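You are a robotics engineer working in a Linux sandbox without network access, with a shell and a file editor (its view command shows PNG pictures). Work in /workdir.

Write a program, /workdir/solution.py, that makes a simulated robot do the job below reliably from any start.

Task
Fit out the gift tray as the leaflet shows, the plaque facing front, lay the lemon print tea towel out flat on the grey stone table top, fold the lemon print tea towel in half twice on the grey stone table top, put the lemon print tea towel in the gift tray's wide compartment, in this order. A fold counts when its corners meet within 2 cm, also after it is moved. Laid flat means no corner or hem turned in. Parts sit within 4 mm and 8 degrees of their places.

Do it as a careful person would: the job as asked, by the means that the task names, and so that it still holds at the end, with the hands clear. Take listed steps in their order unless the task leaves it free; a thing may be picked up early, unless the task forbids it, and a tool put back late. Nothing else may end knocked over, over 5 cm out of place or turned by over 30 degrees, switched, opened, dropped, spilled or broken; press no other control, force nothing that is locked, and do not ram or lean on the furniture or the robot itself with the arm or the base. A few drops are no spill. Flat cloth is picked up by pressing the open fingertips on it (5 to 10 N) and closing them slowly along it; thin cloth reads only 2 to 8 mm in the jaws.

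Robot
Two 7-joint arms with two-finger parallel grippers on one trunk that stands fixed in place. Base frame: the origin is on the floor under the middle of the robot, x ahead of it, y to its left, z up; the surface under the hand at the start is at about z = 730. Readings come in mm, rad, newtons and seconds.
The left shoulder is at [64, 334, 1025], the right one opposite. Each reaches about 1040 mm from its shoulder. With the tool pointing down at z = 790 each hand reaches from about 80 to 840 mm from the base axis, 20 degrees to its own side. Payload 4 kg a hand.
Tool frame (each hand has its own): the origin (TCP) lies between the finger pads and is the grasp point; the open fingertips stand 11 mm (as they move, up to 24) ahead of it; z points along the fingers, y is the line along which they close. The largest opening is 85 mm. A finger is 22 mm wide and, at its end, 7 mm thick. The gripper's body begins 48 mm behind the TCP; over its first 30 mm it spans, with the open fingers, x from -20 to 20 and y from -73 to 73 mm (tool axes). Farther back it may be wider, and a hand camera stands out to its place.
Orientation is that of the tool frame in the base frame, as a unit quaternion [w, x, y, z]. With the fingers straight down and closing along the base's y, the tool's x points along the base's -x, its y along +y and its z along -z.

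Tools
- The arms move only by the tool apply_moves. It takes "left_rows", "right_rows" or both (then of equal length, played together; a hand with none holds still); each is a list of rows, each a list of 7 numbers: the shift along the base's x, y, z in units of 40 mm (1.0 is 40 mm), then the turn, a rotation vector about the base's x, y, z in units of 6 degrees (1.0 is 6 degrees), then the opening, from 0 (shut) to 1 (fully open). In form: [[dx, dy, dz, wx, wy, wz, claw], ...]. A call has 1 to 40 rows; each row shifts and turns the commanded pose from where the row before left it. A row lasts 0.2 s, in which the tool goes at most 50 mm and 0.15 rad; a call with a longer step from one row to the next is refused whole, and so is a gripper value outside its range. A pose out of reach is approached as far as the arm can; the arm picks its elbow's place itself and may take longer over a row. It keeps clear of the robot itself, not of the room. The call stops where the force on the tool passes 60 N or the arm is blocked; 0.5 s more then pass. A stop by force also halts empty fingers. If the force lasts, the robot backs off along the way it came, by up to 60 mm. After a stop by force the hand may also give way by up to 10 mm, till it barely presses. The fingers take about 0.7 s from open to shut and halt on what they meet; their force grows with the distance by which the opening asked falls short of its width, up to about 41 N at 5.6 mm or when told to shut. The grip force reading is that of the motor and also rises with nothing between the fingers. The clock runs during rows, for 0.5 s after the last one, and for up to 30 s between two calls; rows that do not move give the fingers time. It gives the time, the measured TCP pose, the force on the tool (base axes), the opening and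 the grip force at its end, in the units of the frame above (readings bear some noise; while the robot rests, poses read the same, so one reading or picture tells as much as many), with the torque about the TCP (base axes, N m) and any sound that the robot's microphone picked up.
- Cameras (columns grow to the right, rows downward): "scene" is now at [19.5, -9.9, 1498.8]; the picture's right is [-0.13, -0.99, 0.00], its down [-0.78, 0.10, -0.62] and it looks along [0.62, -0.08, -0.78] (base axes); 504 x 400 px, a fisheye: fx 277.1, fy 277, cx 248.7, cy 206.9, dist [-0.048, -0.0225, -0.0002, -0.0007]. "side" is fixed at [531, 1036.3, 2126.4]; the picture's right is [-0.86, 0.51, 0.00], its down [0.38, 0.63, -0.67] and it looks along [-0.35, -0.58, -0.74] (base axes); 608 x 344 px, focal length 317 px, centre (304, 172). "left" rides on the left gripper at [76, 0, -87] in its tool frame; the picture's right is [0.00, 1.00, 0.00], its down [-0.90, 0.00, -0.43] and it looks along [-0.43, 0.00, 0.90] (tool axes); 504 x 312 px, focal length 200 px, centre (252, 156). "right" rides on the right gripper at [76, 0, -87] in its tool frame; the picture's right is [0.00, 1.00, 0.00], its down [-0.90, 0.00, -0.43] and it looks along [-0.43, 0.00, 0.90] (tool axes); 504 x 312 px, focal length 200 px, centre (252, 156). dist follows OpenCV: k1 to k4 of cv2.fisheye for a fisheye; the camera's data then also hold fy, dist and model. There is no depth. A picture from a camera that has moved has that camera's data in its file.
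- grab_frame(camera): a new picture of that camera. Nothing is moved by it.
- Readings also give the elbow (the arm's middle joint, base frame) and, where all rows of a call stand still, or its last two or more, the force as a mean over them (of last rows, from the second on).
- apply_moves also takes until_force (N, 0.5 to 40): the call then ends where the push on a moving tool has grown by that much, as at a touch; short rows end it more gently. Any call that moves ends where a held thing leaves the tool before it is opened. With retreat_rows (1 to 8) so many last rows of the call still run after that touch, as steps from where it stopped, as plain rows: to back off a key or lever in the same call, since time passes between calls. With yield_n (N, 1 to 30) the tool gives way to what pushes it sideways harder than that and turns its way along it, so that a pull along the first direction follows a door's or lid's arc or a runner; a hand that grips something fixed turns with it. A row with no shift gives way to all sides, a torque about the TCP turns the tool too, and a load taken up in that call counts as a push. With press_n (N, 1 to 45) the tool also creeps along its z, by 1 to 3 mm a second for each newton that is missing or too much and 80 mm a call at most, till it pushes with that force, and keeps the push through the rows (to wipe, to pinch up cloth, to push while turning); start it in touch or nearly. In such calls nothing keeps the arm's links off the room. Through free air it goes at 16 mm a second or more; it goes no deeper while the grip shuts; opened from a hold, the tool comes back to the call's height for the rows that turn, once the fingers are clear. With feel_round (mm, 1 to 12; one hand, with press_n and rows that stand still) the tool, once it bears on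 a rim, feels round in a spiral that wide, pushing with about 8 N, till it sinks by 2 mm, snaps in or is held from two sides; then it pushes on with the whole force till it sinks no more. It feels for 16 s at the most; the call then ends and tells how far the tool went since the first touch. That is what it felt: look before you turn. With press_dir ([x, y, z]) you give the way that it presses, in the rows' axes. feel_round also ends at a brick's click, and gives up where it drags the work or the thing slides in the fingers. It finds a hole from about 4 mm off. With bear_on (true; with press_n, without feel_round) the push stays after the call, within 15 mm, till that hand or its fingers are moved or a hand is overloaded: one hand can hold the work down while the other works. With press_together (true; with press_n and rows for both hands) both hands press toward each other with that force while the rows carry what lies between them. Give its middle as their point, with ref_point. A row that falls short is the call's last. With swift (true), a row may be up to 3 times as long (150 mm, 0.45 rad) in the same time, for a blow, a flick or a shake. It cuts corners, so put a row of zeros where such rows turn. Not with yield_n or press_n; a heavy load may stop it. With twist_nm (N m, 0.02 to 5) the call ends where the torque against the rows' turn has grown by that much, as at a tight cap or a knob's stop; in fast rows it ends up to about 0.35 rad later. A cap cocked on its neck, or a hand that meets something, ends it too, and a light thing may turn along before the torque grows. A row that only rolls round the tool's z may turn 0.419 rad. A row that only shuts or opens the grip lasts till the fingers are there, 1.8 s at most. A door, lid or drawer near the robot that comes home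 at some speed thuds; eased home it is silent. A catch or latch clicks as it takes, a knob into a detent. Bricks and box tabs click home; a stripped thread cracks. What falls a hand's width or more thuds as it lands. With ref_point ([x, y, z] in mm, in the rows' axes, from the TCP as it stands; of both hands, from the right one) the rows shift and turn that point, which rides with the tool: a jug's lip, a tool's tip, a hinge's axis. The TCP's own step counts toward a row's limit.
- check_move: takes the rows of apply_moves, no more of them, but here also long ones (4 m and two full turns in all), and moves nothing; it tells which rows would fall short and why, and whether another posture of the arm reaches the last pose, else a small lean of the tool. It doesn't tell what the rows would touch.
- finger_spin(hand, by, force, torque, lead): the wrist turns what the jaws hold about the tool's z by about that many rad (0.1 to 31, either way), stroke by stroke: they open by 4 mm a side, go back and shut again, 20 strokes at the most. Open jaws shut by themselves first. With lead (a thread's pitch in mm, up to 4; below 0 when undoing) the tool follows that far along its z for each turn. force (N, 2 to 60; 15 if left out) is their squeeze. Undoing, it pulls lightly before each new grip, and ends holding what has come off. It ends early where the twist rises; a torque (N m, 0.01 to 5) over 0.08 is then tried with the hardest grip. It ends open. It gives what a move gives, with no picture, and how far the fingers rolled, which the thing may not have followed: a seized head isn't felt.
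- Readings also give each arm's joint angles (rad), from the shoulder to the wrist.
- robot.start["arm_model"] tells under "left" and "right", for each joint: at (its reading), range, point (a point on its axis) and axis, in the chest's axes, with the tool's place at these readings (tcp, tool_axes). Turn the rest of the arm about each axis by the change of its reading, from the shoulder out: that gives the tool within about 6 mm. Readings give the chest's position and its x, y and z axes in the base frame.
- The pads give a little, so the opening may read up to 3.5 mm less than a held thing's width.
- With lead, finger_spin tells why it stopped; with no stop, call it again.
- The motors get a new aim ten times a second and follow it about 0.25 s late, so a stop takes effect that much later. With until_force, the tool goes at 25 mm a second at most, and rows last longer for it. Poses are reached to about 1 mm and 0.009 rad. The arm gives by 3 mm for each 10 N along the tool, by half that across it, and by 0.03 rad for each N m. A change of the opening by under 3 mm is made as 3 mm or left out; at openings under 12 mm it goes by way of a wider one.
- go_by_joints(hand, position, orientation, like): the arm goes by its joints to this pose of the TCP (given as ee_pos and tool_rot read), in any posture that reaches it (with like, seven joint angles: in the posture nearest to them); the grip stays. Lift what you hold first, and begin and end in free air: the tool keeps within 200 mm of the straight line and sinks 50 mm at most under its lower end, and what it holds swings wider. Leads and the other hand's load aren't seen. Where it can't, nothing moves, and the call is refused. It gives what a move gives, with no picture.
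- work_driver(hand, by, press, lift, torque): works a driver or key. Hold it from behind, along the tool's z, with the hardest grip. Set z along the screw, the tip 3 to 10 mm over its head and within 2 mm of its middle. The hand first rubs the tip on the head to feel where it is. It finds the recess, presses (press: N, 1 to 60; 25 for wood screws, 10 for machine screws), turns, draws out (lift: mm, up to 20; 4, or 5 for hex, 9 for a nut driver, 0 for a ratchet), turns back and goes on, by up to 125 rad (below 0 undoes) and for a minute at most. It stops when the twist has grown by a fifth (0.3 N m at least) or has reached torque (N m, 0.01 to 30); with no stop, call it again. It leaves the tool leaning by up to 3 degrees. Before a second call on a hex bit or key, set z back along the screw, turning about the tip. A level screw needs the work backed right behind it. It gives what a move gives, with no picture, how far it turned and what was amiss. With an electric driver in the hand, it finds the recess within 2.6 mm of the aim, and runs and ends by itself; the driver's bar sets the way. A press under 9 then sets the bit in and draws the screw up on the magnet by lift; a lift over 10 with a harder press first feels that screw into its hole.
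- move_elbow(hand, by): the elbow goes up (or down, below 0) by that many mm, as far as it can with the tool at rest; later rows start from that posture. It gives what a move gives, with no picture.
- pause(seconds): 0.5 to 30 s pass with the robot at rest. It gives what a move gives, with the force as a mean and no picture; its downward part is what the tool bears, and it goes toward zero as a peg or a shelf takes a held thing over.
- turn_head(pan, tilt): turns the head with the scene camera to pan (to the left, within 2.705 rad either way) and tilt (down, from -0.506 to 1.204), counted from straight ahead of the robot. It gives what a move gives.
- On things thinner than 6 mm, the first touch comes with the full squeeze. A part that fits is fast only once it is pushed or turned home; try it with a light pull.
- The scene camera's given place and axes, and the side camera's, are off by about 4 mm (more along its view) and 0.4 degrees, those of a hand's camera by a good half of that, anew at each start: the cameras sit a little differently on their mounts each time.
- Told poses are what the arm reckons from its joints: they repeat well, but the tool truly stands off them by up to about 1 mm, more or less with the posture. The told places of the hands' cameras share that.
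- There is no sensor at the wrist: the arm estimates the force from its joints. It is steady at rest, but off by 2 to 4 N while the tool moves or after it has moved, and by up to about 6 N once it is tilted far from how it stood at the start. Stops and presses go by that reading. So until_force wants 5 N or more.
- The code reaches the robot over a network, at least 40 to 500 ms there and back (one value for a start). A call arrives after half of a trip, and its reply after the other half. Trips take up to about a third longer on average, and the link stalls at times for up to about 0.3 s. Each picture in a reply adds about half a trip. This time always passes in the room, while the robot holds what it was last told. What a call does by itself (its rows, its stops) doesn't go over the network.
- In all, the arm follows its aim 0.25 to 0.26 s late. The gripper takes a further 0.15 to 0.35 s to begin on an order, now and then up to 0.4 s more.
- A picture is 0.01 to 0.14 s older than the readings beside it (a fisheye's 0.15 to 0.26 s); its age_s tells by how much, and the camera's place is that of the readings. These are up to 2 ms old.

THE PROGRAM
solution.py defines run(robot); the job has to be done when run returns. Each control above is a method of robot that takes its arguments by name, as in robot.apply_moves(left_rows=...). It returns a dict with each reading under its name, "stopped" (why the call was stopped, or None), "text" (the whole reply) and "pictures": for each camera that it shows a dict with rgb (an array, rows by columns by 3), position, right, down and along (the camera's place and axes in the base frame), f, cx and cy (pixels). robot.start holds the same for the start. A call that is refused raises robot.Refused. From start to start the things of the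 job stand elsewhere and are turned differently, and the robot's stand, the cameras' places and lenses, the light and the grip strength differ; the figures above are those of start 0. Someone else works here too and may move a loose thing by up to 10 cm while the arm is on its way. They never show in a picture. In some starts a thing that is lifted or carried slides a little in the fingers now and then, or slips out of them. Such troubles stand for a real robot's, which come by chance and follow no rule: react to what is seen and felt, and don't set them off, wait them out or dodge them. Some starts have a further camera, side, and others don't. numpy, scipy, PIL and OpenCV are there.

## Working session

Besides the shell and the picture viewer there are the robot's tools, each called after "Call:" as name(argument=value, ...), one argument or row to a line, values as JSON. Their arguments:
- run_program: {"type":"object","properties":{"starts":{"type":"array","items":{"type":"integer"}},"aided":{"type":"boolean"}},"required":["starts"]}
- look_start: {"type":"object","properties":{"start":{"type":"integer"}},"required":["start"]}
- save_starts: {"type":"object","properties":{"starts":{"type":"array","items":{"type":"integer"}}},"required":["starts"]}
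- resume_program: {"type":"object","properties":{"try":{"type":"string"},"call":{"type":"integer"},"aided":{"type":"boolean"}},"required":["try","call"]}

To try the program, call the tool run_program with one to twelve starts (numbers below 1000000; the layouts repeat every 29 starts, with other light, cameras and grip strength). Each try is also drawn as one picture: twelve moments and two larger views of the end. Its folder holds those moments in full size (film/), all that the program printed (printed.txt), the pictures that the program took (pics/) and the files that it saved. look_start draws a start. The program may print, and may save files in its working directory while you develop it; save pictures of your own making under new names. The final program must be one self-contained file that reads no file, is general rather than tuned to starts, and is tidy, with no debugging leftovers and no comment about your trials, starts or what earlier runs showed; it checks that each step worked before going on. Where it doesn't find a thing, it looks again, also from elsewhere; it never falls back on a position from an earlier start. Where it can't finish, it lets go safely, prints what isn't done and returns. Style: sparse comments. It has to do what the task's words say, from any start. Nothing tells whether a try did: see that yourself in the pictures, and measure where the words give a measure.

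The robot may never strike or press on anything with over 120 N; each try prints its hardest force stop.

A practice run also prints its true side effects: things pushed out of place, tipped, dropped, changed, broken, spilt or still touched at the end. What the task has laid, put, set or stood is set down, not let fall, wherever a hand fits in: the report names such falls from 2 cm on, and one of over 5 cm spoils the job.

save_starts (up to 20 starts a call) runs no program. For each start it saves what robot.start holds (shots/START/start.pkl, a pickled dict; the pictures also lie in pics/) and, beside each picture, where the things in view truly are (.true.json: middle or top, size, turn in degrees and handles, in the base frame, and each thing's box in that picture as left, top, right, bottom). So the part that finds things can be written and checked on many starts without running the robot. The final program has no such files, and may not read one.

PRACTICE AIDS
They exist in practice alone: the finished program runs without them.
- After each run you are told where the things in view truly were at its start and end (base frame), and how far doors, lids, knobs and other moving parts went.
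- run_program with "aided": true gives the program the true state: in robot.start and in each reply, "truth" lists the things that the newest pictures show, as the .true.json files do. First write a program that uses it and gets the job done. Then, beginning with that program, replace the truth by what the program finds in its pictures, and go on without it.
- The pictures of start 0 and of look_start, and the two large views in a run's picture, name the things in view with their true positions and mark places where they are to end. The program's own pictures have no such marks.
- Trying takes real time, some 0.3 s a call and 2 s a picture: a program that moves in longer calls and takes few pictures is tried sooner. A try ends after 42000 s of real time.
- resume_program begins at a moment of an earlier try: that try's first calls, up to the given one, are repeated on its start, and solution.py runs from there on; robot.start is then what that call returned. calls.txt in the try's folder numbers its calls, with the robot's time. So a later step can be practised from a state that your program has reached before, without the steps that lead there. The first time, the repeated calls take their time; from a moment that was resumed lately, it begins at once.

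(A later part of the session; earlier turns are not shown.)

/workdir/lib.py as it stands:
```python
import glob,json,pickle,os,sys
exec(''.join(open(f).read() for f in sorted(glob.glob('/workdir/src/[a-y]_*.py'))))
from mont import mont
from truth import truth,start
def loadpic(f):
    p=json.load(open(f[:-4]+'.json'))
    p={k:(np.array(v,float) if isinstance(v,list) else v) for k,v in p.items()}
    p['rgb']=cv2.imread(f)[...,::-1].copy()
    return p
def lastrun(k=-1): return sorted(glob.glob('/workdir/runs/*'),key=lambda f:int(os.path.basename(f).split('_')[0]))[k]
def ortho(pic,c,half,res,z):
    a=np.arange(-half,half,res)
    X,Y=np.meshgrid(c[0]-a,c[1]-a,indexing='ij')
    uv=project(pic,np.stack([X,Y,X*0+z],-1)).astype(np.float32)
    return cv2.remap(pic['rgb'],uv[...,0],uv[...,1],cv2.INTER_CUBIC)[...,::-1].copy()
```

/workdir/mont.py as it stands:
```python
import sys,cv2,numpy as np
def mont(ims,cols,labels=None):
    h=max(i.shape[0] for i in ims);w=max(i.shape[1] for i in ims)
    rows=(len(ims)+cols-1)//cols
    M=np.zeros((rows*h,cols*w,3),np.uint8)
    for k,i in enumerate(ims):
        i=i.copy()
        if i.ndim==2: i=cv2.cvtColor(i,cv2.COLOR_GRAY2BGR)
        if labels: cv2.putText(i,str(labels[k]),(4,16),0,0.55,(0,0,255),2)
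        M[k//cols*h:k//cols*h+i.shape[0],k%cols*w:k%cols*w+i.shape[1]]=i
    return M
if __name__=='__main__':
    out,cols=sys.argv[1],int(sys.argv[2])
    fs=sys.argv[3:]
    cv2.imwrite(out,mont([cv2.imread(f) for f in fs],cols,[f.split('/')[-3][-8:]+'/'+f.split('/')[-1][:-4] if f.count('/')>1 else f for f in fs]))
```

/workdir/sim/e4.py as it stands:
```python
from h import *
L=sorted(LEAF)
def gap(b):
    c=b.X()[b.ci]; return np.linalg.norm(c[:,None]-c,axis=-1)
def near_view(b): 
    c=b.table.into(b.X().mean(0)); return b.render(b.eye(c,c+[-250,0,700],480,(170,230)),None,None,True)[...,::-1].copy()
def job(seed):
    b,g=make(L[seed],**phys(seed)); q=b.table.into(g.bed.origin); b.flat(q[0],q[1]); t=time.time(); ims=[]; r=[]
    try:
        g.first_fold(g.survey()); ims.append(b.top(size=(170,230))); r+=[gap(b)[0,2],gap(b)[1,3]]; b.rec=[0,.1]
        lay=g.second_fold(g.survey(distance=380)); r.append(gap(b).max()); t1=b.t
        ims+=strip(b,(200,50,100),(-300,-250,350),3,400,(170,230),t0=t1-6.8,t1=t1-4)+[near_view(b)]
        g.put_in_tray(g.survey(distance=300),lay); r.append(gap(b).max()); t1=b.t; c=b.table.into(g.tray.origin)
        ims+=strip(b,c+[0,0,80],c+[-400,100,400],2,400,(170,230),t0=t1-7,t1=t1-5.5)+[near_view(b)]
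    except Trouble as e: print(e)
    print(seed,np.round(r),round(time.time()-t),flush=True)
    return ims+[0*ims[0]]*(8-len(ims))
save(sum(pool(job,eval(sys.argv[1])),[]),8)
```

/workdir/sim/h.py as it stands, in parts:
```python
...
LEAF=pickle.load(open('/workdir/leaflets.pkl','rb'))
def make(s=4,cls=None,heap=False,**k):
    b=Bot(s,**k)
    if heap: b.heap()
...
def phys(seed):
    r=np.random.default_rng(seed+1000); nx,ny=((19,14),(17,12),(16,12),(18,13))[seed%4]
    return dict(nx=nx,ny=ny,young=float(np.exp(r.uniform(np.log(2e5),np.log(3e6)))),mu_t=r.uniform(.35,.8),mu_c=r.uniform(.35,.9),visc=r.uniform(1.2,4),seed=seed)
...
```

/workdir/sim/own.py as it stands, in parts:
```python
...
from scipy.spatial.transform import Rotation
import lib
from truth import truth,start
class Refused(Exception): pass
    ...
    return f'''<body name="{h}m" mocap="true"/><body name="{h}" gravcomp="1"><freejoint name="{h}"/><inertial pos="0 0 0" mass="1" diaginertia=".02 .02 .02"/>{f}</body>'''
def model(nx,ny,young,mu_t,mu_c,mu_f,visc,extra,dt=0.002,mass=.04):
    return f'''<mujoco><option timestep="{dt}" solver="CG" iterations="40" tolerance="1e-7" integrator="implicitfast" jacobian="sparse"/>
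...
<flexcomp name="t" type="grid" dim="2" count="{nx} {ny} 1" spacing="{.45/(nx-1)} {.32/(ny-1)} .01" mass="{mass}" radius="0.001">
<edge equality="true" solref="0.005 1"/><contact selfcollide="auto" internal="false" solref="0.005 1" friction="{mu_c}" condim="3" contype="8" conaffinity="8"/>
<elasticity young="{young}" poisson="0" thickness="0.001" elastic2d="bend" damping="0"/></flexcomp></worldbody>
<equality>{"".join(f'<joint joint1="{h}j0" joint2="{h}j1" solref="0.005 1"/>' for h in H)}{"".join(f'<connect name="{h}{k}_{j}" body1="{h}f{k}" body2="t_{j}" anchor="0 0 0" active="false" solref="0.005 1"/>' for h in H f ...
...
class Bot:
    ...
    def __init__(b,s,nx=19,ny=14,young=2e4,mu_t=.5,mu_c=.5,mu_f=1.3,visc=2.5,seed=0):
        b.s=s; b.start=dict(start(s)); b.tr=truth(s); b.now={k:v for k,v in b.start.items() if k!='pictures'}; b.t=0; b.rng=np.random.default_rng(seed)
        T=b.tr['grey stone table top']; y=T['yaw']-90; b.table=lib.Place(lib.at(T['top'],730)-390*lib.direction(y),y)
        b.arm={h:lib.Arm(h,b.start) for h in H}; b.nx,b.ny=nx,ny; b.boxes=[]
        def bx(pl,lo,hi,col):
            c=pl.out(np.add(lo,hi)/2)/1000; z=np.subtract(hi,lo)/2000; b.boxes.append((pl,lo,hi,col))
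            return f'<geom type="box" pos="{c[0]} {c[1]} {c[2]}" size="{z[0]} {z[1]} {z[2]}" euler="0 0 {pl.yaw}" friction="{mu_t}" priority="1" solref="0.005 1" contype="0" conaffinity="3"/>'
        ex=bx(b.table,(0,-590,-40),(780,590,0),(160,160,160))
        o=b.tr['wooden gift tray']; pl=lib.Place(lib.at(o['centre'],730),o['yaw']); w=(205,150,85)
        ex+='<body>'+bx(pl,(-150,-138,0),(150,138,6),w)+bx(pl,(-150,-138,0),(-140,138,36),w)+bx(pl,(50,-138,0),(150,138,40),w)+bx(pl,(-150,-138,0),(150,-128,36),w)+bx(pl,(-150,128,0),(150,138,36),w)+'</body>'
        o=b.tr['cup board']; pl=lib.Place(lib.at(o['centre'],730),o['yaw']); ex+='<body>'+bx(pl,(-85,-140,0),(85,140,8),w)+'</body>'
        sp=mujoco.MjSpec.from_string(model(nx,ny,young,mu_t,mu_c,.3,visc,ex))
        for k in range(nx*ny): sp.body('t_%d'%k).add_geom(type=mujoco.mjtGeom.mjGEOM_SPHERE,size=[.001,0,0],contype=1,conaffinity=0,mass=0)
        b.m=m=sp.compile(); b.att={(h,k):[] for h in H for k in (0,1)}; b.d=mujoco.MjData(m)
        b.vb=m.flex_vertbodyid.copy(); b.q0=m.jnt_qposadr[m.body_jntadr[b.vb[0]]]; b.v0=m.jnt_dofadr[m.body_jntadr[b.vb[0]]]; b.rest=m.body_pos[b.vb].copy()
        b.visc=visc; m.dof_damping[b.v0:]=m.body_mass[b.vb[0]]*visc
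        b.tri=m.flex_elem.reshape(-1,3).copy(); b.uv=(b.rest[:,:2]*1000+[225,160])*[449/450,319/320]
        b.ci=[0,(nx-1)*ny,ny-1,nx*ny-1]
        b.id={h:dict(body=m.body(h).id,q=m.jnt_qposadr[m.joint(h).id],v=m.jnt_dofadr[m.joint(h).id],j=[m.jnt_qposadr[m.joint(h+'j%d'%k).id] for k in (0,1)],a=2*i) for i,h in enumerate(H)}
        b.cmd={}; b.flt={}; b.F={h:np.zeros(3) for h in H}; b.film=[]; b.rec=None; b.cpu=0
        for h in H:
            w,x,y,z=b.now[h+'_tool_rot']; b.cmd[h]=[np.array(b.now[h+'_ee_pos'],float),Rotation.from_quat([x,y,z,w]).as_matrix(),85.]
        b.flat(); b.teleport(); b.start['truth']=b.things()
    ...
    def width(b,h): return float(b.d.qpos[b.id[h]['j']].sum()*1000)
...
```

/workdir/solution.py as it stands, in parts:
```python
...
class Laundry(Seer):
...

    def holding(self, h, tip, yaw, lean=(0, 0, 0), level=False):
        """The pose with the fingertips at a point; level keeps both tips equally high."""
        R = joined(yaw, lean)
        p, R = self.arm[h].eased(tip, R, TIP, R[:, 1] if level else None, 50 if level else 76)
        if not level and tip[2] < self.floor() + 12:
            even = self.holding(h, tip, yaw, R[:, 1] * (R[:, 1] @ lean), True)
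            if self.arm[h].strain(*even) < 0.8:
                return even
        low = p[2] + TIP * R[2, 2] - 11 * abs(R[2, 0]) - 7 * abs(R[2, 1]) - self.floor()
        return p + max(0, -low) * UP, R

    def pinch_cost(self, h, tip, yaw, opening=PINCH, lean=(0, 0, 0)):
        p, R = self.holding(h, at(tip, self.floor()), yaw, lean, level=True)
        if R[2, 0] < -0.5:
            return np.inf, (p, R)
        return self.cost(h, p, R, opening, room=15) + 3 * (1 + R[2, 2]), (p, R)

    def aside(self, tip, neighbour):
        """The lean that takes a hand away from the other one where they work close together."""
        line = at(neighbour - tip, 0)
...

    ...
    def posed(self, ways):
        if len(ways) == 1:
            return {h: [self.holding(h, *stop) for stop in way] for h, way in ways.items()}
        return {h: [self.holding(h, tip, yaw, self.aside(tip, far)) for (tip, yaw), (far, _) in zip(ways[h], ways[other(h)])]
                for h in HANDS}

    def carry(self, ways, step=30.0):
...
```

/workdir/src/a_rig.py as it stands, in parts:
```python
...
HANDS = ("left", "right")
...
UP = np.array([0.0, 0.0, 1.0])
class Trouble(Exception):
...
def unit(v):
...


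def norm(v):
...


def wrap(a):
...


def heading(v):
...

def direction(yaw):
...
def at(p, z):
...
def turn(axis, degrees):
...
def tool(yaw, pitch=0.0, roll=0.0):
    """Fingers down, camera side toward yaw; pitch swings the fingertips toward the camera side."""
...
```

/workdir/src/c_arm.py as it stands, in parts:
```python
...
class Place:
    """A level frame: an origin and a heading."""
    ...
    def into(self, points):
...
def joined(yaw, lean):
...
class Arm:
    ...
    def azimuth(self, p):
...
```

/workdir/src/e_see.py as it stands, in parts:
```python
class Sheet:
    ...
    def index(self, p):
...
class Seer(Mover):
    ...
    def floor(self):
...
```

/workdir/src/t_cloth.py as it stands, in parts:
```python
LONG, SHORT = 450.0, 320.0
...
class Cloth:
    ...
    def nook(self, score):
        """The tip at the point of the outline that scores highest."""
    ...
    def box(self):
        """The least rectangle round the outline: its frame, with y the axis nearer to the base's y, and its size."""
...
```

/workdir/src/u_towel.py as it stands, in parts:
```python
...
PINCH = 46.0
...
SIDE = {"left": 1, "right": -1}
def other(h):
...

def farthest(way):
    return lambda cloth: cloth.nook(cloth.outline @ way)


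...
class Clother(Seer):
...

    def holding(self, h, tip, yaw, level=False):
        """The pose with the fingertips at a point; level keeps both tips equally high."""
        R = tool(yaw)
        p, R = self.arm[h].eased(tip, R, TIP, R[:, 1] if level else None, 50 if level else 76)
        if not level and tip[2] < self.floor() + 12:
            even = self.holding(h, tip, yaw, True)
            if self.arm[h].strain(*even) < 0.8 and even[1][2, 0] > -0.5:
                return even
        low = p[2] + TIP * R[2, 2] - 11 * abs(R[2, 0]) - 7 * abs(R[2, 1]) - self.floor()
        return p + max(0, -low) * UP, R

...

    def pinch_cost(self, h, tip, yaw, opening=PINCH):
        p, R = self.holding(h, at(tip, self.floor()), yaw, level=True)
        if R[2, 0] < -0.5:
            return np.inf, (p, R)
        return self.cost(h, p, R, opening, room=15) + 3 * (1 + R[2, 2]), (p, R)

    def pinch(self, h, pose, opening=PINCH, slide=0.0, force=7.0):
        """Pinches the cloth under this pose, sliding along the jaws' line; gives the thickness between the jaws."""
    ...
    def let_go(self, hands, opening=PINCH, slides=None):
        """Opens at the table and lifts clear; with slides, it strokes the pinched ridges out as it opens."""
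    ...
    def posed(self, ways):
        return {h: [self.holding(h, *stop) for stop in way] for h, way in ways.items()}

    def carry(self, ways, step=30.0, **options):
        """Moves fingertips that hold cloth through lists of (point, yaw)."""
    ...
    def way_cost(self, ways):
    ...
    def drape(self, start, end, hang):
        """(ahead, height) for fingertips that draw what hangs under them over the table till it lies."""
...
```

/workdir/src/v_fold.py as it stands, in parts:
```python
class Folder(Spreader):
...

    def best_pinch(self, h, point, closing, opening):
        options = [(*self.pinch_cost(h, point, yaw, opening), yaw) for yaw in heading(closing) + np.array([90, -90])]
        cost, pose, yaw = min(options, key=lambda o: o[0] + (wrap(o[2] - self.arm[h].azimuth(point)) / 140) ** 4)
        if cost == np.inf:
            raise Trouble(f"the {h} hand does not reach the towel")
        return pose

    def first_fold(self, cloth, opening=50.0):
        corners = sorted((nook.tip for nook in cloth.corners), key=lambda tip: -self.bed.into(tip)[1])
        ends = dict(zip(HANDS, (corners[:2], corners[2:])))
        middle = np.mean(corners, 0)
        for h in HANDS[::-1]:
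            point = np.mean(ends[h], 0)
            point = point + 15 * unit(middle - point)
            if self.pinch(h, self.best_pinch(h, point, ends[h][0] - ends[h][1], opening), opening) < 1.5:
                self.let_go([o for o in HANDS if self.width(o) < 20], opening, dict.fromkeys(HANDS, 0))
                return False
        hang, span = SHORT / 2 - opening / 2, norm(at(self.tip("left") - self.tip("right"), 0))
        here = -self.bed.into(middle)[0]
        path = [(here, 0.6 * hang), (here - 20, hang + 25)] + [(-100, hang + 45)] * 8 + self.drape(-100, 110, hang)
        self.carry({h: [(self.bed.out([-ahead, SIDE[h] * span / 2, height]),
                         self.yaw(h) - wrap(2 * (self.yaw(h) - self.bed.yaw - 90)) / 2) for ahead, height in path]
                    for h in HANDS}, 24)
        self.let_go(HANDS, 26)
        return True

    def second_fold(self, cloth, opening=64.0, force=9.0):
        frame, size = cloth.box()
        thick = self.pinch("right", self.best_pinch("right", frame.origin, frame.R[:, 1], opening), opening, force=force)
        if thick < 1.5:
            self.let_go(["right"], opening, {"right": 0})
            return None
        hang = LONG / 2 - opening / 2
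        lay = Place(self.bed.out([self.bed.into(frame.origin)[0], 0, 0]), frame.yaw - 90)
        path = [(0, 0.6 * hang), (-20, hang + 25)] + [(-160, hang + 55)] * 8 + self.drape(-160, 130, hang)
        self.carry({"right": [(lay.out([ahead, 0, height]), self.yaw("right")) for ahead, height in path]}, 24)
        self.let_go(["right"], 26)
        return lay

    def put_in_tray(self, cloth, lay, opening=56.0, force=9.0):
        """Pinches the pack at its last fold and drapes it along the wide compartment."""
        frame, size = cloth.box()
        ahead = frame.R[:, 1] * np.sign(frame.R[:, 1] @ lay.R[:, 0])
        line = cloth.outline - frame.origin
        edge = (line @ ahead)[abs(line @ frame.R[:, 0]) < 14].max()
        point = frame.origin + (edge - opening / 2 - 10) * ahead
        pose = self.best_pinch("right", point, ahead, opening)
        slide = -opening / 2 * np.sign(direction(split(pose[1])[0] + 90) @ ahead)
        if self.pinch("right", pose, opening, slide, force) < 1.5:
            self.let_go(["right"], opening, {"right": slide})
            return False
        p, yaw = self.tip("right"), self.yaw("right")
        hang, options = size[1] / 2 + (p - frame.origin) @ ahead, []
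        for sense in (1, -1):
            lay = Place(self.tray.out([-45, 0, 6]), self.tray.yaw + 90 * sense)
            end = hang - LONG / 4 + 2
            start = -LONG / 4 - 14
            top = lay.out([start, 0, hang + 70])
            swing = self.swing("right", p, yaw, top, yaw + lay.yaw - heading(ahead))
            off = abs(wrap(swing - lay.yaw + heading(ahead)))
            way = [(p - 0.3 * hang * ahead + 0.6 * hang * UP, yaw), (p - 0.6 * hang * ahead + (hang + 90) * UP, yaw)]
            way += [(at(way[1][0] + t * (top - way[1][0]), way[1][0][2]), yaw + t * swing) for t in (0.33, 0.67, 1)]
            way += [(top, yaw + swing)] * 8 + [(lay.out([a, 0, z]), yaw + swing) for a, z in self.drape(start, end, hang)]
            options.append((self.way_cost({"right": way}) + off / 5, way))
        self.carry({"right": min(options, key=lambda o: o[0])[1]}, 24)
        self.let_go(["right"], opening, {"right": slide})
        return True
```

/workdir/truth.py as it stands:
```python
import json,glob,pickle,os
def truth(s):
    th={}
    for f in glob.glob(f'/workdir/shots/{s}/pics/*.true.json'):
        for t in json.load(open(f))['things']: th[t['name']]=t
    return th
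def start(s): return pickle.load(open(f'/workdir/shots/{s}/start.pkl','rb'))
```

View /workdir/v/a.png

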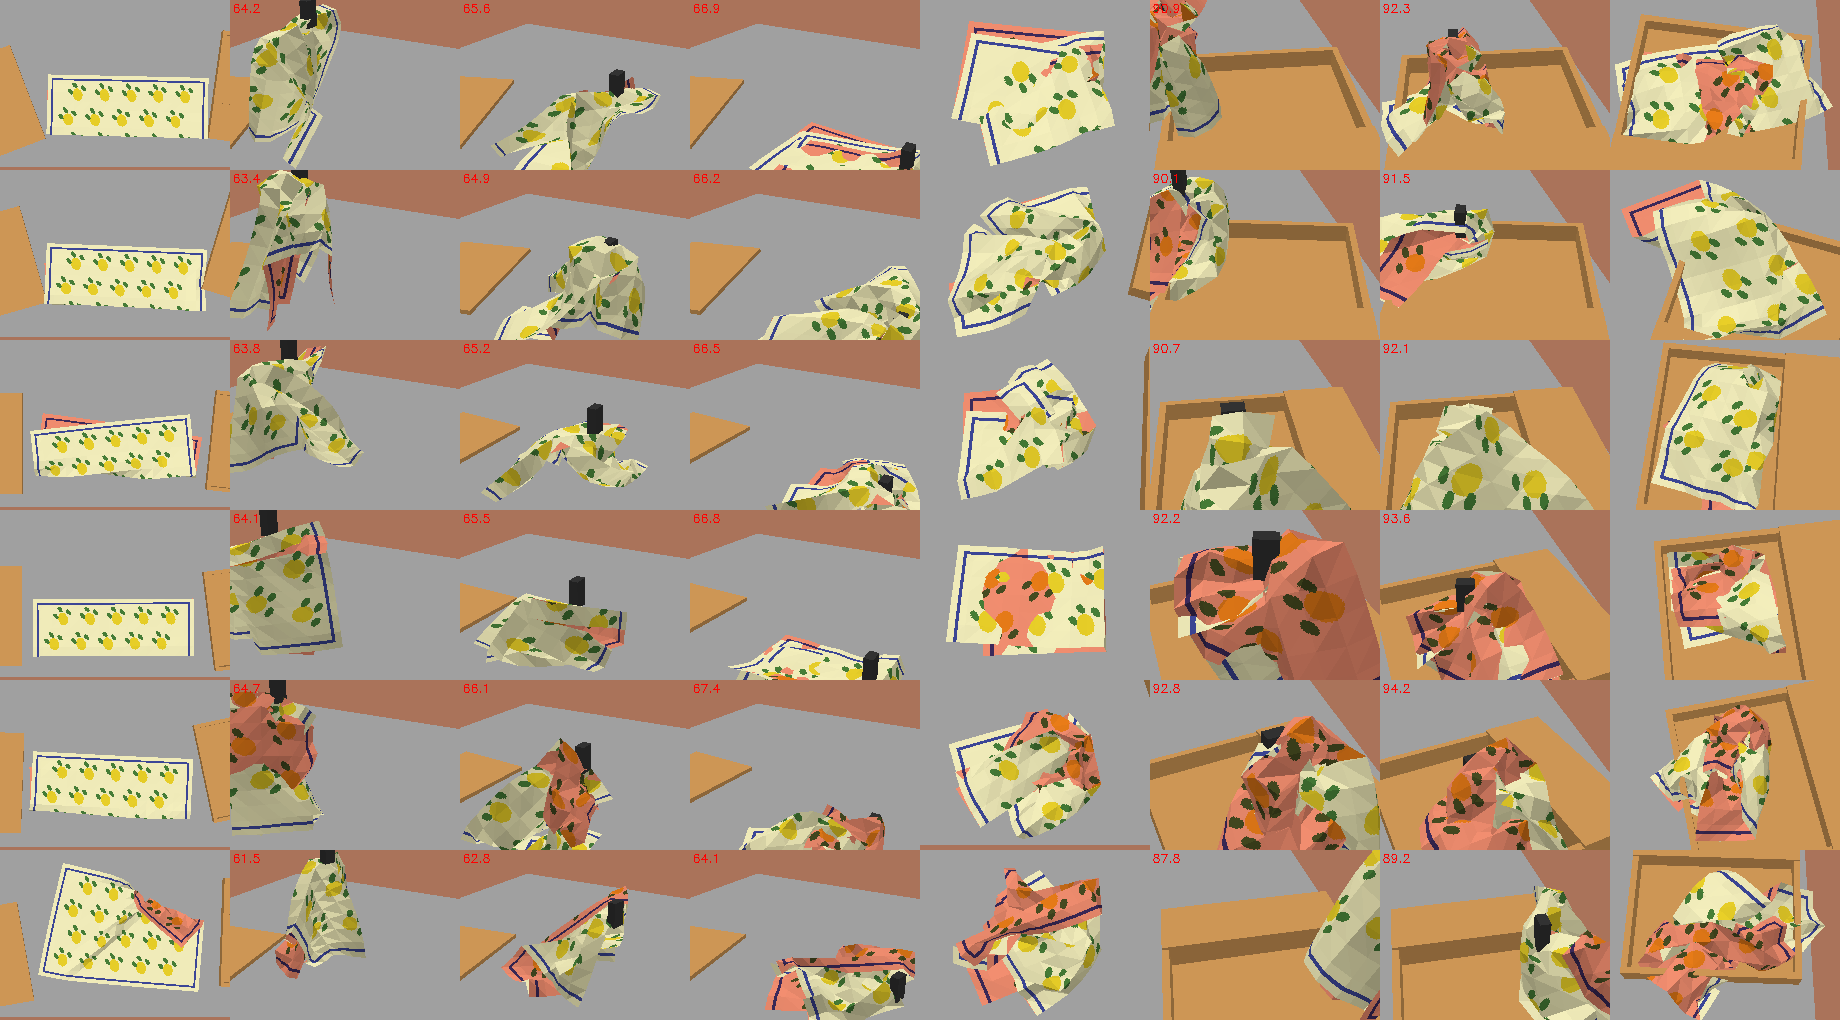

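```bash
cd /workdir && python - <<'E'
s=open('sim/own.py').read()
s=s.replace('def model(nx,ny,','''def patches(nx,ny,mu):
    out=''; xs=np.linspace(0,nx-1,7).round().astype(int); ys=np.linspace(0,ny-1,3).round().astype(int)
    for x0,x1 in zip(xs,xs[1:]):
        for y0,y1 in zip(ys,ys[1:]):
            vs=[i*ny+j for i in range(x0,x1+1) for j in range(y0,y1+1)]; w=y1-y0+1; el=[]
            for i in range(x1-x0):
                for j in range(w-1): a=i*w+j; el+=[a,a+w,a+w+1,a,a+w+1,a+1]
            out+=f'<flex name="p{x0}_{y0}" dim="2" radius="0.001" body="{" ".join("t_%d"%v for v in vs)}" vertex="{"0 0 0 "*len(vs)}" element="{" ".join(map(str,el))}"><contact selfcollide="auto" internal="false" solref="0.005 1" friction="{mu}" contype="8" conaffinity="8"/></flex>'
    return '<deformable>'+out+'</deformable>'
def model(nx,ny,''')
s=s.replace('''<contact selfcollide="auto" internal="false" solref="0.005 1" friction="{mu_c}" condim="3" contype="8" conaffinity="8"/>''','''<contact selfcollide="none" internal="false" contype="0" conaffinity="0"/>''')
s=s.replace("</flexcomp></worldbody>","</flexcomp></worldbody>{patches(nx,ny,mu_c)}")
open('sim/own.py','w').write(s)
s=open('sim/h.py').read(); s=s.replace("((19,14),(17,12),(16,12),(18,13))","((19,13),(17,13),(15,11),(17,13))"); open('sim/h.py','w').write(s)
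s=open('src/u_towel.py').read()
s=s.replace('''    def holding(self, h, tip, yaw, level=False):''','''    def holding(self, h, tip, yaw, lean=(0, 0, 0), level=False):''').replace("        R = tool(yaw)\n        p, R = self.arm[h].eased","        R = joined(yaw, lean)\n        p, R = self.arm[h].eased")
s=s.replace("even = self.holding(h, tip, yaw, True)","even = self.holding(h, tip, yaw, R[:, 1] * (R[:, 1] @ lean), True)")
s=s.replace("def pinch_cost(self, h, tip, yaw, opening=PINCH):","def pinch_cost(self, h, tip, yaw, opening=PINCH, lean=(0, 0, 0)):").replace("at(tip, self.floor()), yaw, level=True)","at(tip, self.floor()), yaw, lean, True)")
s=s.replace('''        return {h: [self.holding(h, *stop) for stop in way] for h, way in ways.items()}
''','''        if len(ways) == 1:
            return {h: [self.holding(h, *stop) for stop in way] for h, way in ways.items()}
        return {h: [self.holding(h, tip, yaw, aside(tip, far)) for (tip, yaw), (far, _) in zip(ways[h], ways[other(h)])]
                for h in HANDS}
''')
s=s.replace('''def farthest(way):''','''def aside(tip, neighbour):
    """The lean that takes a hand away from the other one where they work close together."""
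    line = at(neighbour - tip, 0)
    return np.cross(unit(line), UP) * np.radians(np.clip((230 - norm(line)) / 6, 0, 20))


def farthest(way):''')
open('src/u_towel.py','w').write(s)
s=open('src/v_fold.py').read()
a=s.index("    def best_pinch"); e=s.index("    def put_in_tray")
s=s[:a]+'''    def best_pinch(self, h, point, closing, opening):
        options = [(*self.pinch_cost(h, point, yaw, opening), yaw) for yaw in heading(closing) + np.array([90, -90])]
        cost, pose, yaw = min(options, key=lambda o: o[0] + (wrap(o[2] - self.arm[h].azimuth(point)) / 140) ** 4)
        if cost == np.inf:
            raise Trouble(f"the {h} hand does not reach the towel")
        return pose

    def fold_ways(self, tips, yaws, lay, hang):
        """From the pinches at both ends of the fold up to the hang, and down to where the fold lies on the y axis of lay."""
        line, middle = tips["left"] - tips["right"], (tips["left"] + tips["right"]) / 2
        swing = wrap(2 * (lay.yaw + 90 - heading(line)) - 90) / 2 + 45
        start = -hang - 130
        top = lay.out([start, 0, hang + 55])
        stops = [(at(middle + t * (top - middle), middle[2] + rise * (hang + 55)), t)
                 for t, rise in ((0, 0.85), (0.1, 1), (0.3, 1), (0.5, 1), (0.7, 1), (0.85, 1), (0.95, 1), (0.99, 1))]
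        stops += [(top, 1)] * 8 + [(lay.out([ahead, 0, height]), 1) for ahead, height in self.drape(start, 0, hang)]
        return {h: [(centre + SIDE[h] * turn(UP, t * swing) @ line / 2, yaws[h] + t * swing) for centre, t in stops] for h in HANDS}

    def fold(self, tips, lays, hang, opening, least, force):
        """Folds along the line between two points; gives the frame of the new fold, or None if a pinch misses."""
        plans, ridge = [], heading(tips["left"] - tips["right"])
        for pair in ((0, 180), (180, 180), (0, 0), (180, 0)):
            yaws = dict(zip(HANDS, ridge + np.array(pair)))
            pinches = {h: self.pinch_cost(h, tips[h], yaws[h], opening, aside(tips[h], tips[other(h)])) for h in HANDS}
            for rank, lay in enumerate(lays):
                cost = sum(cost for cost, _ in pinches.values()) + rank / 3
                if cost < min((plan[0] for plan in plans), default=np.inf):
                    ways = self.fold_ways(tips, yaws, lay, hang - opening / 2)
                    plans.append((cost + self.way_cost(ways), pinches, ways, lay))
        cost, pinches, ways, lay = min(plans, key=lambda plan: plan[0], default=(np.inf,) * 4)
        if cost == np.inf:
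            raise Trouble("the hands do not reach the fold")
        for h in HANDS[::-1]:
            if self.pinch(h, pinches[h][1], opening, force=force) < least:
                self.let_go([o for o in HANDS if self.width(o) < 20], opening, dict.fromkeys(HANDS, 0))
                return None
        self.carry(ways, 24)
        self.let_go(HANDS, 26)
        return lay

    def first_fold(self, cloth, opening=50.0):
        """Lengthwise; the strip is laid down pointing away from the robot, so that the hands can fold it side by side."""
        corners = sorted((nook.tip for nook in cloth.corners), key=lambda tip: -self.bed.into(tip)[1])
        ends, middle = [np.mean(corners[:2], 0), np.mean(corners[2:], 0)], np.mean(corners, 0)
        tips = {h: end + 15 * unit(middle - end) for h, end in zip(HANDS, ends)}
        lays = [Place(self.bed.out([25, 75, 0]) + 55 * direction(self.bed.yaw + yaw), self.bed.yaw + yaw) for yaw in (65, 55, 75, 45)]
        return self.fold(tips, lays, SHORT / 2, opening, 1.5, 7)

    def second_fold(self, cloth, opening=60.0, force=9.0):
        frame, size = cloth.box()
        across = frame.R[:, np.argmin(size)]
        across = across * np.sign(across @ self.bed.R[:, 1])
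        tips = {h: frame.origin + SIDE[h] * (size.min() / 2 - 15) * across for h in HANDS}
        lays = [Place(self.bed.out([125 * sense, 110, 0]), self.bed.yaw + 90 - 90 * sense) for sense in (-1, 1)]
        return self.fold(tips, lays, LONG / 2, opening, 1.5, force)

'''+s[e:]
s=s.replace('''        ahead = frame.R[:, 1] * np.sign(frame.R[:, 1] @ lay.R[:, 0])
''','''        ahead = frame.R[:, 0] * np.sign(frame.R[:, 0] @ lay.R[:, 0])
''').replace("abs(line @ frame.R[:, 0]) < 14","abs(line @ frame.R[:, 1]) < 14").replace("size[1] / 2 + (p - frame.origin)","size[0] / 2 + (p - frame.origin)")
open('src/v_fold.py','w').write(s)
E
cd sim; sed -i 's/g.second_fold(g.survey(distance=380))/g.second_fold(g.survey(g.bed.out([25,60,0])))/; s/g.survey(distance=300),lay/g.survey(lay.out([-90,0,0]),300),lay/' e4.py
export OMP_NUM_THREADS=1 OPENBLAS_NUM_THREADS=1; time timeout 570 python -u e4.py 'range(4)'
```

```text
/workdir/sim/own.py:55: UserWarning: flex 'p0_0' is not rigid and has no equality constraints or passive forces
Element name 'p0_0', id 0, line 10
  b.m=m=sp.compile(); b.att={(h,k):[] for h in H for k in (0,1)}; b.d=mujoco.MjData(m)
/workdir/sim/own.py:55: UserWarning: flex 'p0_6' is not rigid and has no equality constraints or passive forces
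Element name 'p0_6', id 1, line 10
  b.m=m=sp.compile(); b.att={(h,k):[] for h in H for k in (0,1)}; b.d=mujoco.MjData(m)
/workdir/sim/own.py:55: UserWarning: flex 'p3_0' is not rigid and has no equality constraints or passive forces
Element name 'p3_0', id 2, line 10
  b.m=m=sp.compile(); b.att={(h,k):[] for h in H for k in (0,1)}; b.d=mujoco.MjData(m)
/workdir/sim/own.py:55: UserWarning: flex 'p3_6' is not rigid and has no equality constraints or passive forces
Element name 'p3_6', id 3, line 10
  b.m=m=sp.compile(); b.att={(h,k):[] for h in H for k in (0,1)}; b.d=mujoco.MjData(m)
/workdir/sim/own.py:55: UserWarning: flex 'p5_0' is not rigid and has no equality constraints or passive forces
Element name 'p5_0', id 4, line 10
  b.m=m=sp.compile(); b.att={(h,k):[] for h in H for k in (0,1)}; b.d=mujoco.MjData(m)
/workdir/sim/own.py:55: UserWarning: flex 'p5_6' is not rigid and has no equality constraints or passive forces
Element name 'p5_6', id 5, line 10
  b.m=m=sp.compile(); b.att={(h,k):[] for h in H for k in (0,1)}; b.d=mujoco.MjData(m)
/workdir/sim/own.py:55: UserWarning: flex 'p8_0' is not rigid and has no equality constraints or passive forces
Element name 'p8_0', id 6, line 10
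  b.m=m=sp.compile(); b.att={(h,k):[] for h in H for k in (0,1)}; b.d=mujoco.MjData(m)
/workdir/sim/own.py:55: UserWarning: flex 'p8_6' is not rigid and has no equality constraints or passive forces
Element name 'p8_6', id 7, line 10
  b.m=m=sp.compile(); b.att={(h,k):[] for h in H for k in (0,1)}; b.d=mujoco.MjData(m)
/workdir/sim/own.py:55: UserWarning: flex 'p11_0' is not rigid and has no equality constraints or passive forces
Element name 'p11_0', id 8, line 10
  b.m=m=sp.compile(); b.att={(h,k):[] for h in H for k in (0,1)}; b.d=mujoco.MjData(m)
/workdir/sim/own.py:55: UserWarning: flex 'p11_6' is not rigid and has no equality constraints or passive forces
Element name 'p11_6', id 9, line 10
  b.m=m=sp.compile(); b.att={(h,k):[] for h in H for k in (0,1)}; b.d=mujoco.MjData(m)
/workdir/sim/own.py:55: UserWarning: flex 'p13_0' is not rigid and has no equality constraints or passive forces
Element name 'p13_0', id 10, line 10
  b.m=m=sp.compile(); b.att={(h,k):[] for h in H for k in (0,1)}; b.d=mujoco.MjData(m)
/workdir/sim/own.py:55: UserWarning: flex 'p13_6' is not rigid and has no equality constraints or passive forces
Element name 'p13_6', id 11, line 10
  b.m=m=sp.compile(); b.att={(h,k):[] for h in H for k in (0,1)}; b.d=mujoco.MjData(m)
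/workdir/sim/own.py:55: UserWarning: flex 'p0_0' is not rigid and has no equality constraints or passive forces
Element name 'p0_0', id 0, line 10
  b.m=m=sp.compile(); b.att={(h,k):[] for h in H for k in (0,1)}; b.d=mujoco.MjData(m)
/workdir/sim/own.py:55: UserWarning: flex 'p0_6' is not rigid and has no equality constraints or passive forces
Element name 'p0_6', id 1, line 10
  b.m=m=sp.compile(); b.att={(h,k):[] for h in H for k in (0,1)}; b.d=mujoco.MjData(m)
/workdir/sim/own.py:55: UserWarning: flex 'p3_0' is not rigid and has no equality constraints or passive forces
Element name 'p3_0', id 2, line 10
  b.m=m=sp.compile(); b.att={(h,k):[] for h in H for k in (0,1)}; b.d=mujoco.MjData(m)
/workdir/sim/own.py:55: UserWarning: flex 'p3_6' is not rigid and has no equality constraints or passive forces
Element name 'p3_6', id 3, line 10
  b.m=m=sp.compile(); b.att={(h,k):[] for h in H for k in (0,1)}; b.d=mujoco.MjData(m)
/workdir/sim/own.py:55: UserWarning: flex 'p6_0' is not rigid and has no equality constraints or passive forces
Element name 'p6_0', id 4, line 10
  b.m=m=sp.compile(); b.att={(h,k):[] for h in H for k in (0,1)}; b.d=mujoco.MjData(m)
/workdir/sim/own.py:55: UserWarning: flex 'p6_6' is not rigid and has no equality constraints or passive forces
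Element name 'p6_6', id 5, line 10
  b.m=m=sp.compile(); b.att={(h,k):[] for h in H for k in (0,1)}; b.d=mujoco.MjData(m)
/workdir/sim/own.py:55: UserWarning: flex 'p9_0' is not rigid and has no equality constraints or passive forces
Element name 'p9_0', id 6, line 10
  b.m=m=sp.compile(); b.att={(h,k):[] for h in H for k in (0,1)}; b.d=mujoco.MjData(m)
/workdir/sim/own.py:55: UserWarning: flex 'p9_6' is not rigid and has no equality constraints or passive forces
Element name 'p9_6', id 7, line 10
  b.m=m=sp.compile(); b.att={(h,k):[] for h in H for k in (0,1)}; b.d=mujoco.MjData(m)
/workdir/sim/own.py:55: UserWarning: flex 'p12_0' is not rigid and has no equality constraints or passive forces
Element name 'p12_0', id 8, line 10
  b.m=m=sp.compile(); b.att={(h,k):[] for h in H for k in (0,1)}; b.d=mujoco.MjData(m)
/workdir/sim/own.py:55: UserWarning: flex 'p12_6' is not rigid and has no equality constraints or passive forces
Element name 'p12_6', id 9, line 10
  b.m=m=sp.compile(); b.att={(h,k):[] for h in H for k in (0,1)}; b.d=mujoco.MjData(m)
/workdir/sim/own.py:55: UserWarning: flex 'p15_0' is not rigid and has no equality constraints or passive forces
Element name 'p15_0', id 10, line 10
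  b.m=m=sp.compile(); b.att={(h,k):[] for h in H for k in (0,1)}; b.d=mujoco.MjData(m)
/workdir/sim/own.py:55: UserWarning: flex 'p15_6' is not rigid and has no equality constraints or passive forces
Element name 'p15_6', id 11, line 10
  b.m=m=sp.compile(); b.att={(h,k):[] for h in H for k in (0,1)}; b.d=mujoco.MjData(m)
/workdir/sim/own.py:55: UserWarning: flex 'p0_5' is not rigid and has no equality constraints or passive forces
Element name 'p0_5', id 1, line 10
  b.m=m=sp.compile(); b.att={(h,k):[] for h in H for k in (0,1)}; b.d=mujoco.MjData(m)
/workdir/sim/own.py:55: UserWarning: flex 'p2_0' is not rigid and has no equality constraints or passive forces
Element name 'p2_0', id 2, line 10
  b.m=m=sp.compile(); b.att={(h,k):[] for h in H for k in (0,1)}; b.d=mujoco.MjData(m)
/workdir/sim/own.py:55: UserWarning: flex 'p2_5' is not rigid and has no equality constraints or passive forces
Element name 'p2_5', id 3, line 10
  b.m=m=sp.compile(); b.att={(h,k):[] for h in H for k in (0,1)}; b.d=mujoco.MjData(m)
/workdir/sim/own.py:55: UserWarning: flex 'p5_5' is not rigid and has no equality constraints or passive forces
Element name 'p5_5', id 5, line 10
  b.m=m=sp.compile(); b.att={(h,k):[] for h in H for k in (0,1)}; b.d=mujoco.MjData(m)
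/workdir/sim/own.py:55: UserWarning: flex 'p7_0' is not rigid and has no equality constraints or passive forces
Element name 'p7_0', id 6, line 10
  b.m=m=sp.compile(); b.att={(h,k):[] for h in H for k in (0,1)}; b.d=mujoco.MjData(m)
/workdir/sim/own.py:55: UserWarning: flex 'p7_5' is not rigid and has no equality constraints or passive forces
Element name 'p7_5', id 7, line 10
  b.m=m=sp.compile(); b.att={(h,k):[] for h in H for k in (0,1)}; b.d=mujoco.MjData(m)
/workdir/sim/own.py:55: UserWarning: flex 'p9_0' is not rigid and has no equality constraints or passive forces
Element name 'p9_0', id 8, line 10
  b.m=m=sp.compile(); b.att={(h,k):[] for h in H for k in (0,1)}; b.d=mujoco.MjData(m)
/workdir/sim/own.py:55: UserWarning: flex 'p9_5' is not rigid and has no equality constraints or passive forces
Element name 'p9_5', id 9, line 10
  b.m=m=sp.compile(); b.att={(h,k):[] for h in H for k in (0,1)}; b.d=mujoco.MjData(m)
/workdir/sim/own.py:55: UserWarning: flex 'p12_0' is not rigid and has no equality constraints or passive forces
Element name 'p12_0', id 10, line 10
  b.m=m=sp.compile(); b.att={(h,k):[] for h in H for k in (0,1)}; b.d=mujoco.MjData(m)
/workdir/sim/own.py:55: UserWarning: flex 'p12_5' is not rigid and has no equality constraints or passive forces
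Element name 'p12_5', id 11, line 10
  b.m=m=sp.compile(); b.att={(h,k):[] for h in H for k in (0,1)}; b.d=mujoco.MjData(m)
/workdir/sim/own.py:55: UserWarning: flex 'p5_0' is not rigid and has no equality constraints or passive forces
Element name 'p5_0', id 4, line 10
  b.m=m=sp.compile(); b.att={(h,k):[] for h in H for k in (0,1)}; b.d=mujoco.MjData(m)
/workdir/sim/own.py:55: UserWarning: flex 'p5_6' is not rigid and has no equality constraints or passive forces
Element name 'p5_6', id 5, line 10
  b.m=m=sp.compile(); b.att={(h,k):[] for h in H for k in (0,1)}; b.d=mujoco.MjData(m)
/workdir/sim/own.py:55: UserWarning: flex 'p8_0' is not rigid and has no equality constraints or passive forces
Element name 'p8_0', id 6, line 10
  b.m=m=sp.compile(); b.att={(h,k):[] for h in H for k in (0,1)}; b.d=mujoco.MjData(m)
/workdir/sim/own.py:55: UserWarning: flex 'p8_6' is not rigid and has no equality constraints or passive forces
Element name 'p8_6', id 7, line 10
  b.m=m=sp.compile(); b.att={(h,k):[] for h in H for k in (0,1)}; b.d=mujoco.MjData(m)
/workdir/sim/own.py:55: UserWarning: flex 'p11_0' is not rigid and has no equality constraints or passive forces
Element name 'p11_0', id 8, line 10
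  b.m=m=sp.compile(); b.att={(h,k):[] for h in H for k in (0,1)}; b.d=mujoco.MjData(m)
/workdir/sim/own.py:55: UserWarning: flex 'p11_6' is not rigid and has no equality constraints or passive forces
Element name 'p11_6', id 9, line 10
  b.m=m=sp.compile(); b.att={(h,k):[] for h in H for k in (0,1)}; b.d=mujoco.MjData(m)
/workdir/sim/own.py:55: UserWarning: flex 'p13_0' is not rigid and has no equality constraints or passive forces
Element name 'p13_0', id 10, line 10
  b.m=m=sp.compile(); b.att={(h,k):[] for h in H for k in (0,1)}; b.d=mujoco.MjData(m)
/workdir/sim/own.py:55: UserWarning: flex 'p13_6' is not rigid and has no equality constraints or passive forces
Element name 'p13_6', id 11, line 10
  b.m=m=sp.compile(); b.att={(h,k):[] for h in H for k in (0,1)}; b.d=mujoco.MjData(m)
multiprocessing.pool.RemoteTraceback: 
"""
Traceback (most recent call last):
  File "/workdir/sim/e4.py", line 8, in job
    b,g=make(L[seed],**phys(seed)); q=b.table.into(g.bed.origin); b.flat(q[0],q[1]); t=time.time(); ims=[]; r=[]
        ~~~~^^^^^^^^^^^^^^^^^^^^^^
  File "/workdir/sim/h.py", line 8, in make
    b=Bot(s,**k)
  File "/workdir/sim/own.py", line 64, in __init__
    b.flat(); b.teleport(); b.start['truth']=b.things()
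    ~~~~~~^^
  File "/workdir/sim/own.py", line 66, in flat
    r=b.rest*1000; b.set(b.table.out(r[:,[1,0,2]]*[-1,1,1]@lib.turn(lib.UP,yaw).T+[u,v,1.2]))
                   ~~~~~^^^^^^^^^^^^^^^^^^^^^^^^^^^^^^^^^^^^^^^^^^^^^^^^^^^^^^^^^^^^^^^^^^^^^
  File "/workdir/sim/own.py", line 68, in set
    b.d.qpos[b.q0:]=(X/1000-b.rest).ravel(); b.d.qvel[:]=0; b.d.qacc_warmstart[:]=0
    ~~~~~~~~^^^^^^^
ValueError: could not broadcast input array from shape (1587,) into shape (663,)
"""

The above exception was the direct cause of the following exception:

Traceback (most recent call last):
  File "/workdir/sim/e4.py", line 18, in <module>
    save(sum(pool(job,eval(sys.argv[1])),[]),8)
             ~~~~^^^^^^^^^^^^^^^^^^^^^^^
  File "/workdir/sim/h.py", line 16, in pool
    with mp.get_context('fork').Pool(2) as p: return p.map(f,jobs,1)
                                                     ~~~~~^^^^^^^^^^
ValueError: could not broadcast input array from shape (1587,) into shape (663,)

real	0m0.852s
user	0m0.746s
sys	0m0.107s
```

```bash
cd /workdir/sim && python - <<'E'
s=open('own.py').read()
s=s.replace("import lib\n","import lib,warnings\nwarnings.simplefilter('ignore',UserWarning)\n",1)
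s=s.replace("b.vb=m.flex_vertbodyid.copy()","b.vb=m.flex_vertbodyid[-nx*ny:].copy()").replace("b.tri=m.flex_elem.reshape(-1,3).copy()","b.tri=m.flex_elem.reshape(-1,3)[-2*(nx-1)*(ny-1):].copy()")
open('own.py','w').write(s)
E
export OMP_NUM_THREADS=1 OPENBLAS_NUM_THREADS=1; time timeout 570 python -u e4.py 'range(4)' 2>&1 | tail -12
```

```text
  File "/workdir/sim/e4.py", line 18, in <module>
    save(sum(pool(job,eval(sys.argv[1])),[]),8)
             ~~~~^^^^^^^^^^^^^^^^^^^^^^^
  File "/workdir/sim/h.py", line 16, in pool
    with mp.get_context('fork').Pool(2) as p: return p.map(f,jobs,1)
                                                     ~~~~~^^^^^^^^^^
    return self._map_async(func, iterable, mapstar, chunksize).get()
           ~~~~~~~~~~~~~~~~~~~~~~~~~~~~~~~~~~~~~~~~~~~~~~~~~~~~~~~^^
    raise self._value
IndexError: list index out of range
real	1m14.347s
user	1m16.280s
sys	0m0.287s
```

```bash
cd /workdir/sim && cat > b2.py <<'E'
from h import *
for s in sorted(LEAF):
    b,g=make(s); out=[]
    for u in (-25,25):
      tips={h:g.bed.out([u,SIDE[h]*210,0]) for h in HANDS}
      for yaw in (75,60,45,-105,-120,-135):
        lay=Place(g.bed.out([25,75,0])+55*direction(g.bed.yaw+yaw),g.bed.yaw+yaw); best=(np.inf,'')
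        for pair in ((0,180),(180,180),(0,0),(180,0)):
            yaws=dict(zip(HANDS,g.bed.yaw+90+np.array(pair))); c=sum(g.pinch_cost(h,tips[h],yaws[h],50)[0] for h in HANDS)
            if c<np.inf: best=min(best,(c+g.way_cost(g.fold_ways(tips,yaws,lay,135)),'%d%d'%(pair[0]//180,pair[1]//180)))
        out.append('%.1f/%s'%best)
    print(s,round(g.table.origin[0]),round(g.table.origin[1]),' '.join(out))
E
python b2.py 2>&1 | tail -24
```

```text
0 245 -369 inf/ inf/ inf/ inf/ inf/ 0.8/10 inf/ inf/ inf/ inf/ inf/ 0.4/10
1 248 -88 inf/ inf/ inf/ inf/ inf/ inf/ inf/ inf/ inf/ inf/ inf/ inf/
3 247 -208 inf/ 1.4/10 inf/ 0.2/11 0.2/10 0.2/10 inf/ 1.4/10 inf/ 0.3/11 0.2/10 0.1/10
4 231 -421 inf/ inf/ inf/ inf/ inf/ inf/ inf/ inf/ inf/ inf/ inf/ inf/
6 241 -108 1.3/10 1.9/10 inf/ 0.9/10 0.4/10 0.2/10 1.3/10 1.9/10 inf/ 0.9/10 0.3/10 0.5/10
7 208 -277 inf/ inf/ inf/ 0.4/11 0.3/11 0.2/11 inf/ inf/ inf/ 0.5/11 0.1/11 0.2/11
8 273 -77 0.9/10 0.2/10 inf/ 0.3/11 0.3/10 0.3/10 0.9/10 0.2/10 inf/ 0.3/11 0.4/10 0.3/10
10 206 -56 0.3/11 0.9/11 inf/ 0.3/10 0.2/11 0.2/11 0.3/11 0.9/11 inf/ 0.3/10 0.3/11 0.3/11
11 193 -464 inf/ inf/ inf/ inf/ inf/ 0.6/10 inf/ inf/ inf/ inf/ inf/ 0.7/10
12 243 -334 inf/ inf/ inf/ inf/ inf/ inf/ inf/ inf/ inf/ inf/ inf/ inf/
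13 243 -56 0.5/11 2.3/11 inf/ 0.4/11 0.4/10 0.4/11 0.5/11 2.3/11 inf/ 0.4/11 0.4/10 0.4/11
14 213 -227 inf/ 1.4/10 inf/ 0.6/10 0.2/10 0.2/10 inf/ 1.4/10 inf/ 0.6/10 0.2/10 0.2/10
15 216 -320 inf/ inf/ inf/ inf/ inf/ inf/ inf/ inf/ inf/ inf/ inf/ inf/
16 218 -237 inf/ inf/ inf/ inf/ 1.9/10 inf/ inf/ inf/ inf/ inf/ 1.9/10 inf/
17 198 -267 inf/ inf/ inf/ inf/ inf/ inf/ inf/ inf/ inf/ inf/ inf/ inf/
18 235 -140 inf/ 0.5/10 inf/ 0.3/10 0.2/10 0.3/10 inf/ 0.5/10 inf/ 0.3/10 0.3/10 0.3/10
19 253 -401 inf/ inf/ inf/ inf/ 0.6/11 0.3/11 inf/ inf/ inf/ inf/ 0.6/11 0.3/11
21 220 -47 0.4/10 0.9/10 inf/ 1.2/10 0.3/10 0.3/10 0.4/10 0.9/10 inf/ 1.2/10 0.3/10 0.3/10
22 204 -391 inf/ inf/ inf/ inf/ 0.5/11 0.1/11 inf/ inf/ inf/ inf/ 0.5/11 0.2/11
24 230 -405 inf/ inf/ inf/ inf/ inf/ inf/ inf/ inf/ inf/ inf/ inf/ inf/
26 190 -429 inf/ inf/ inf/ inf/ inf/ 0.2/11 inf/ inf/ inf/ inf/ inf/ 0.2/11
27 240 -108 inf/ 0.0/11 inf/ 0.3/11 0.3/11 0.3/11 inf/ 0.0/11 inf/ 0.3/11 0.3/11 0.2/11
```

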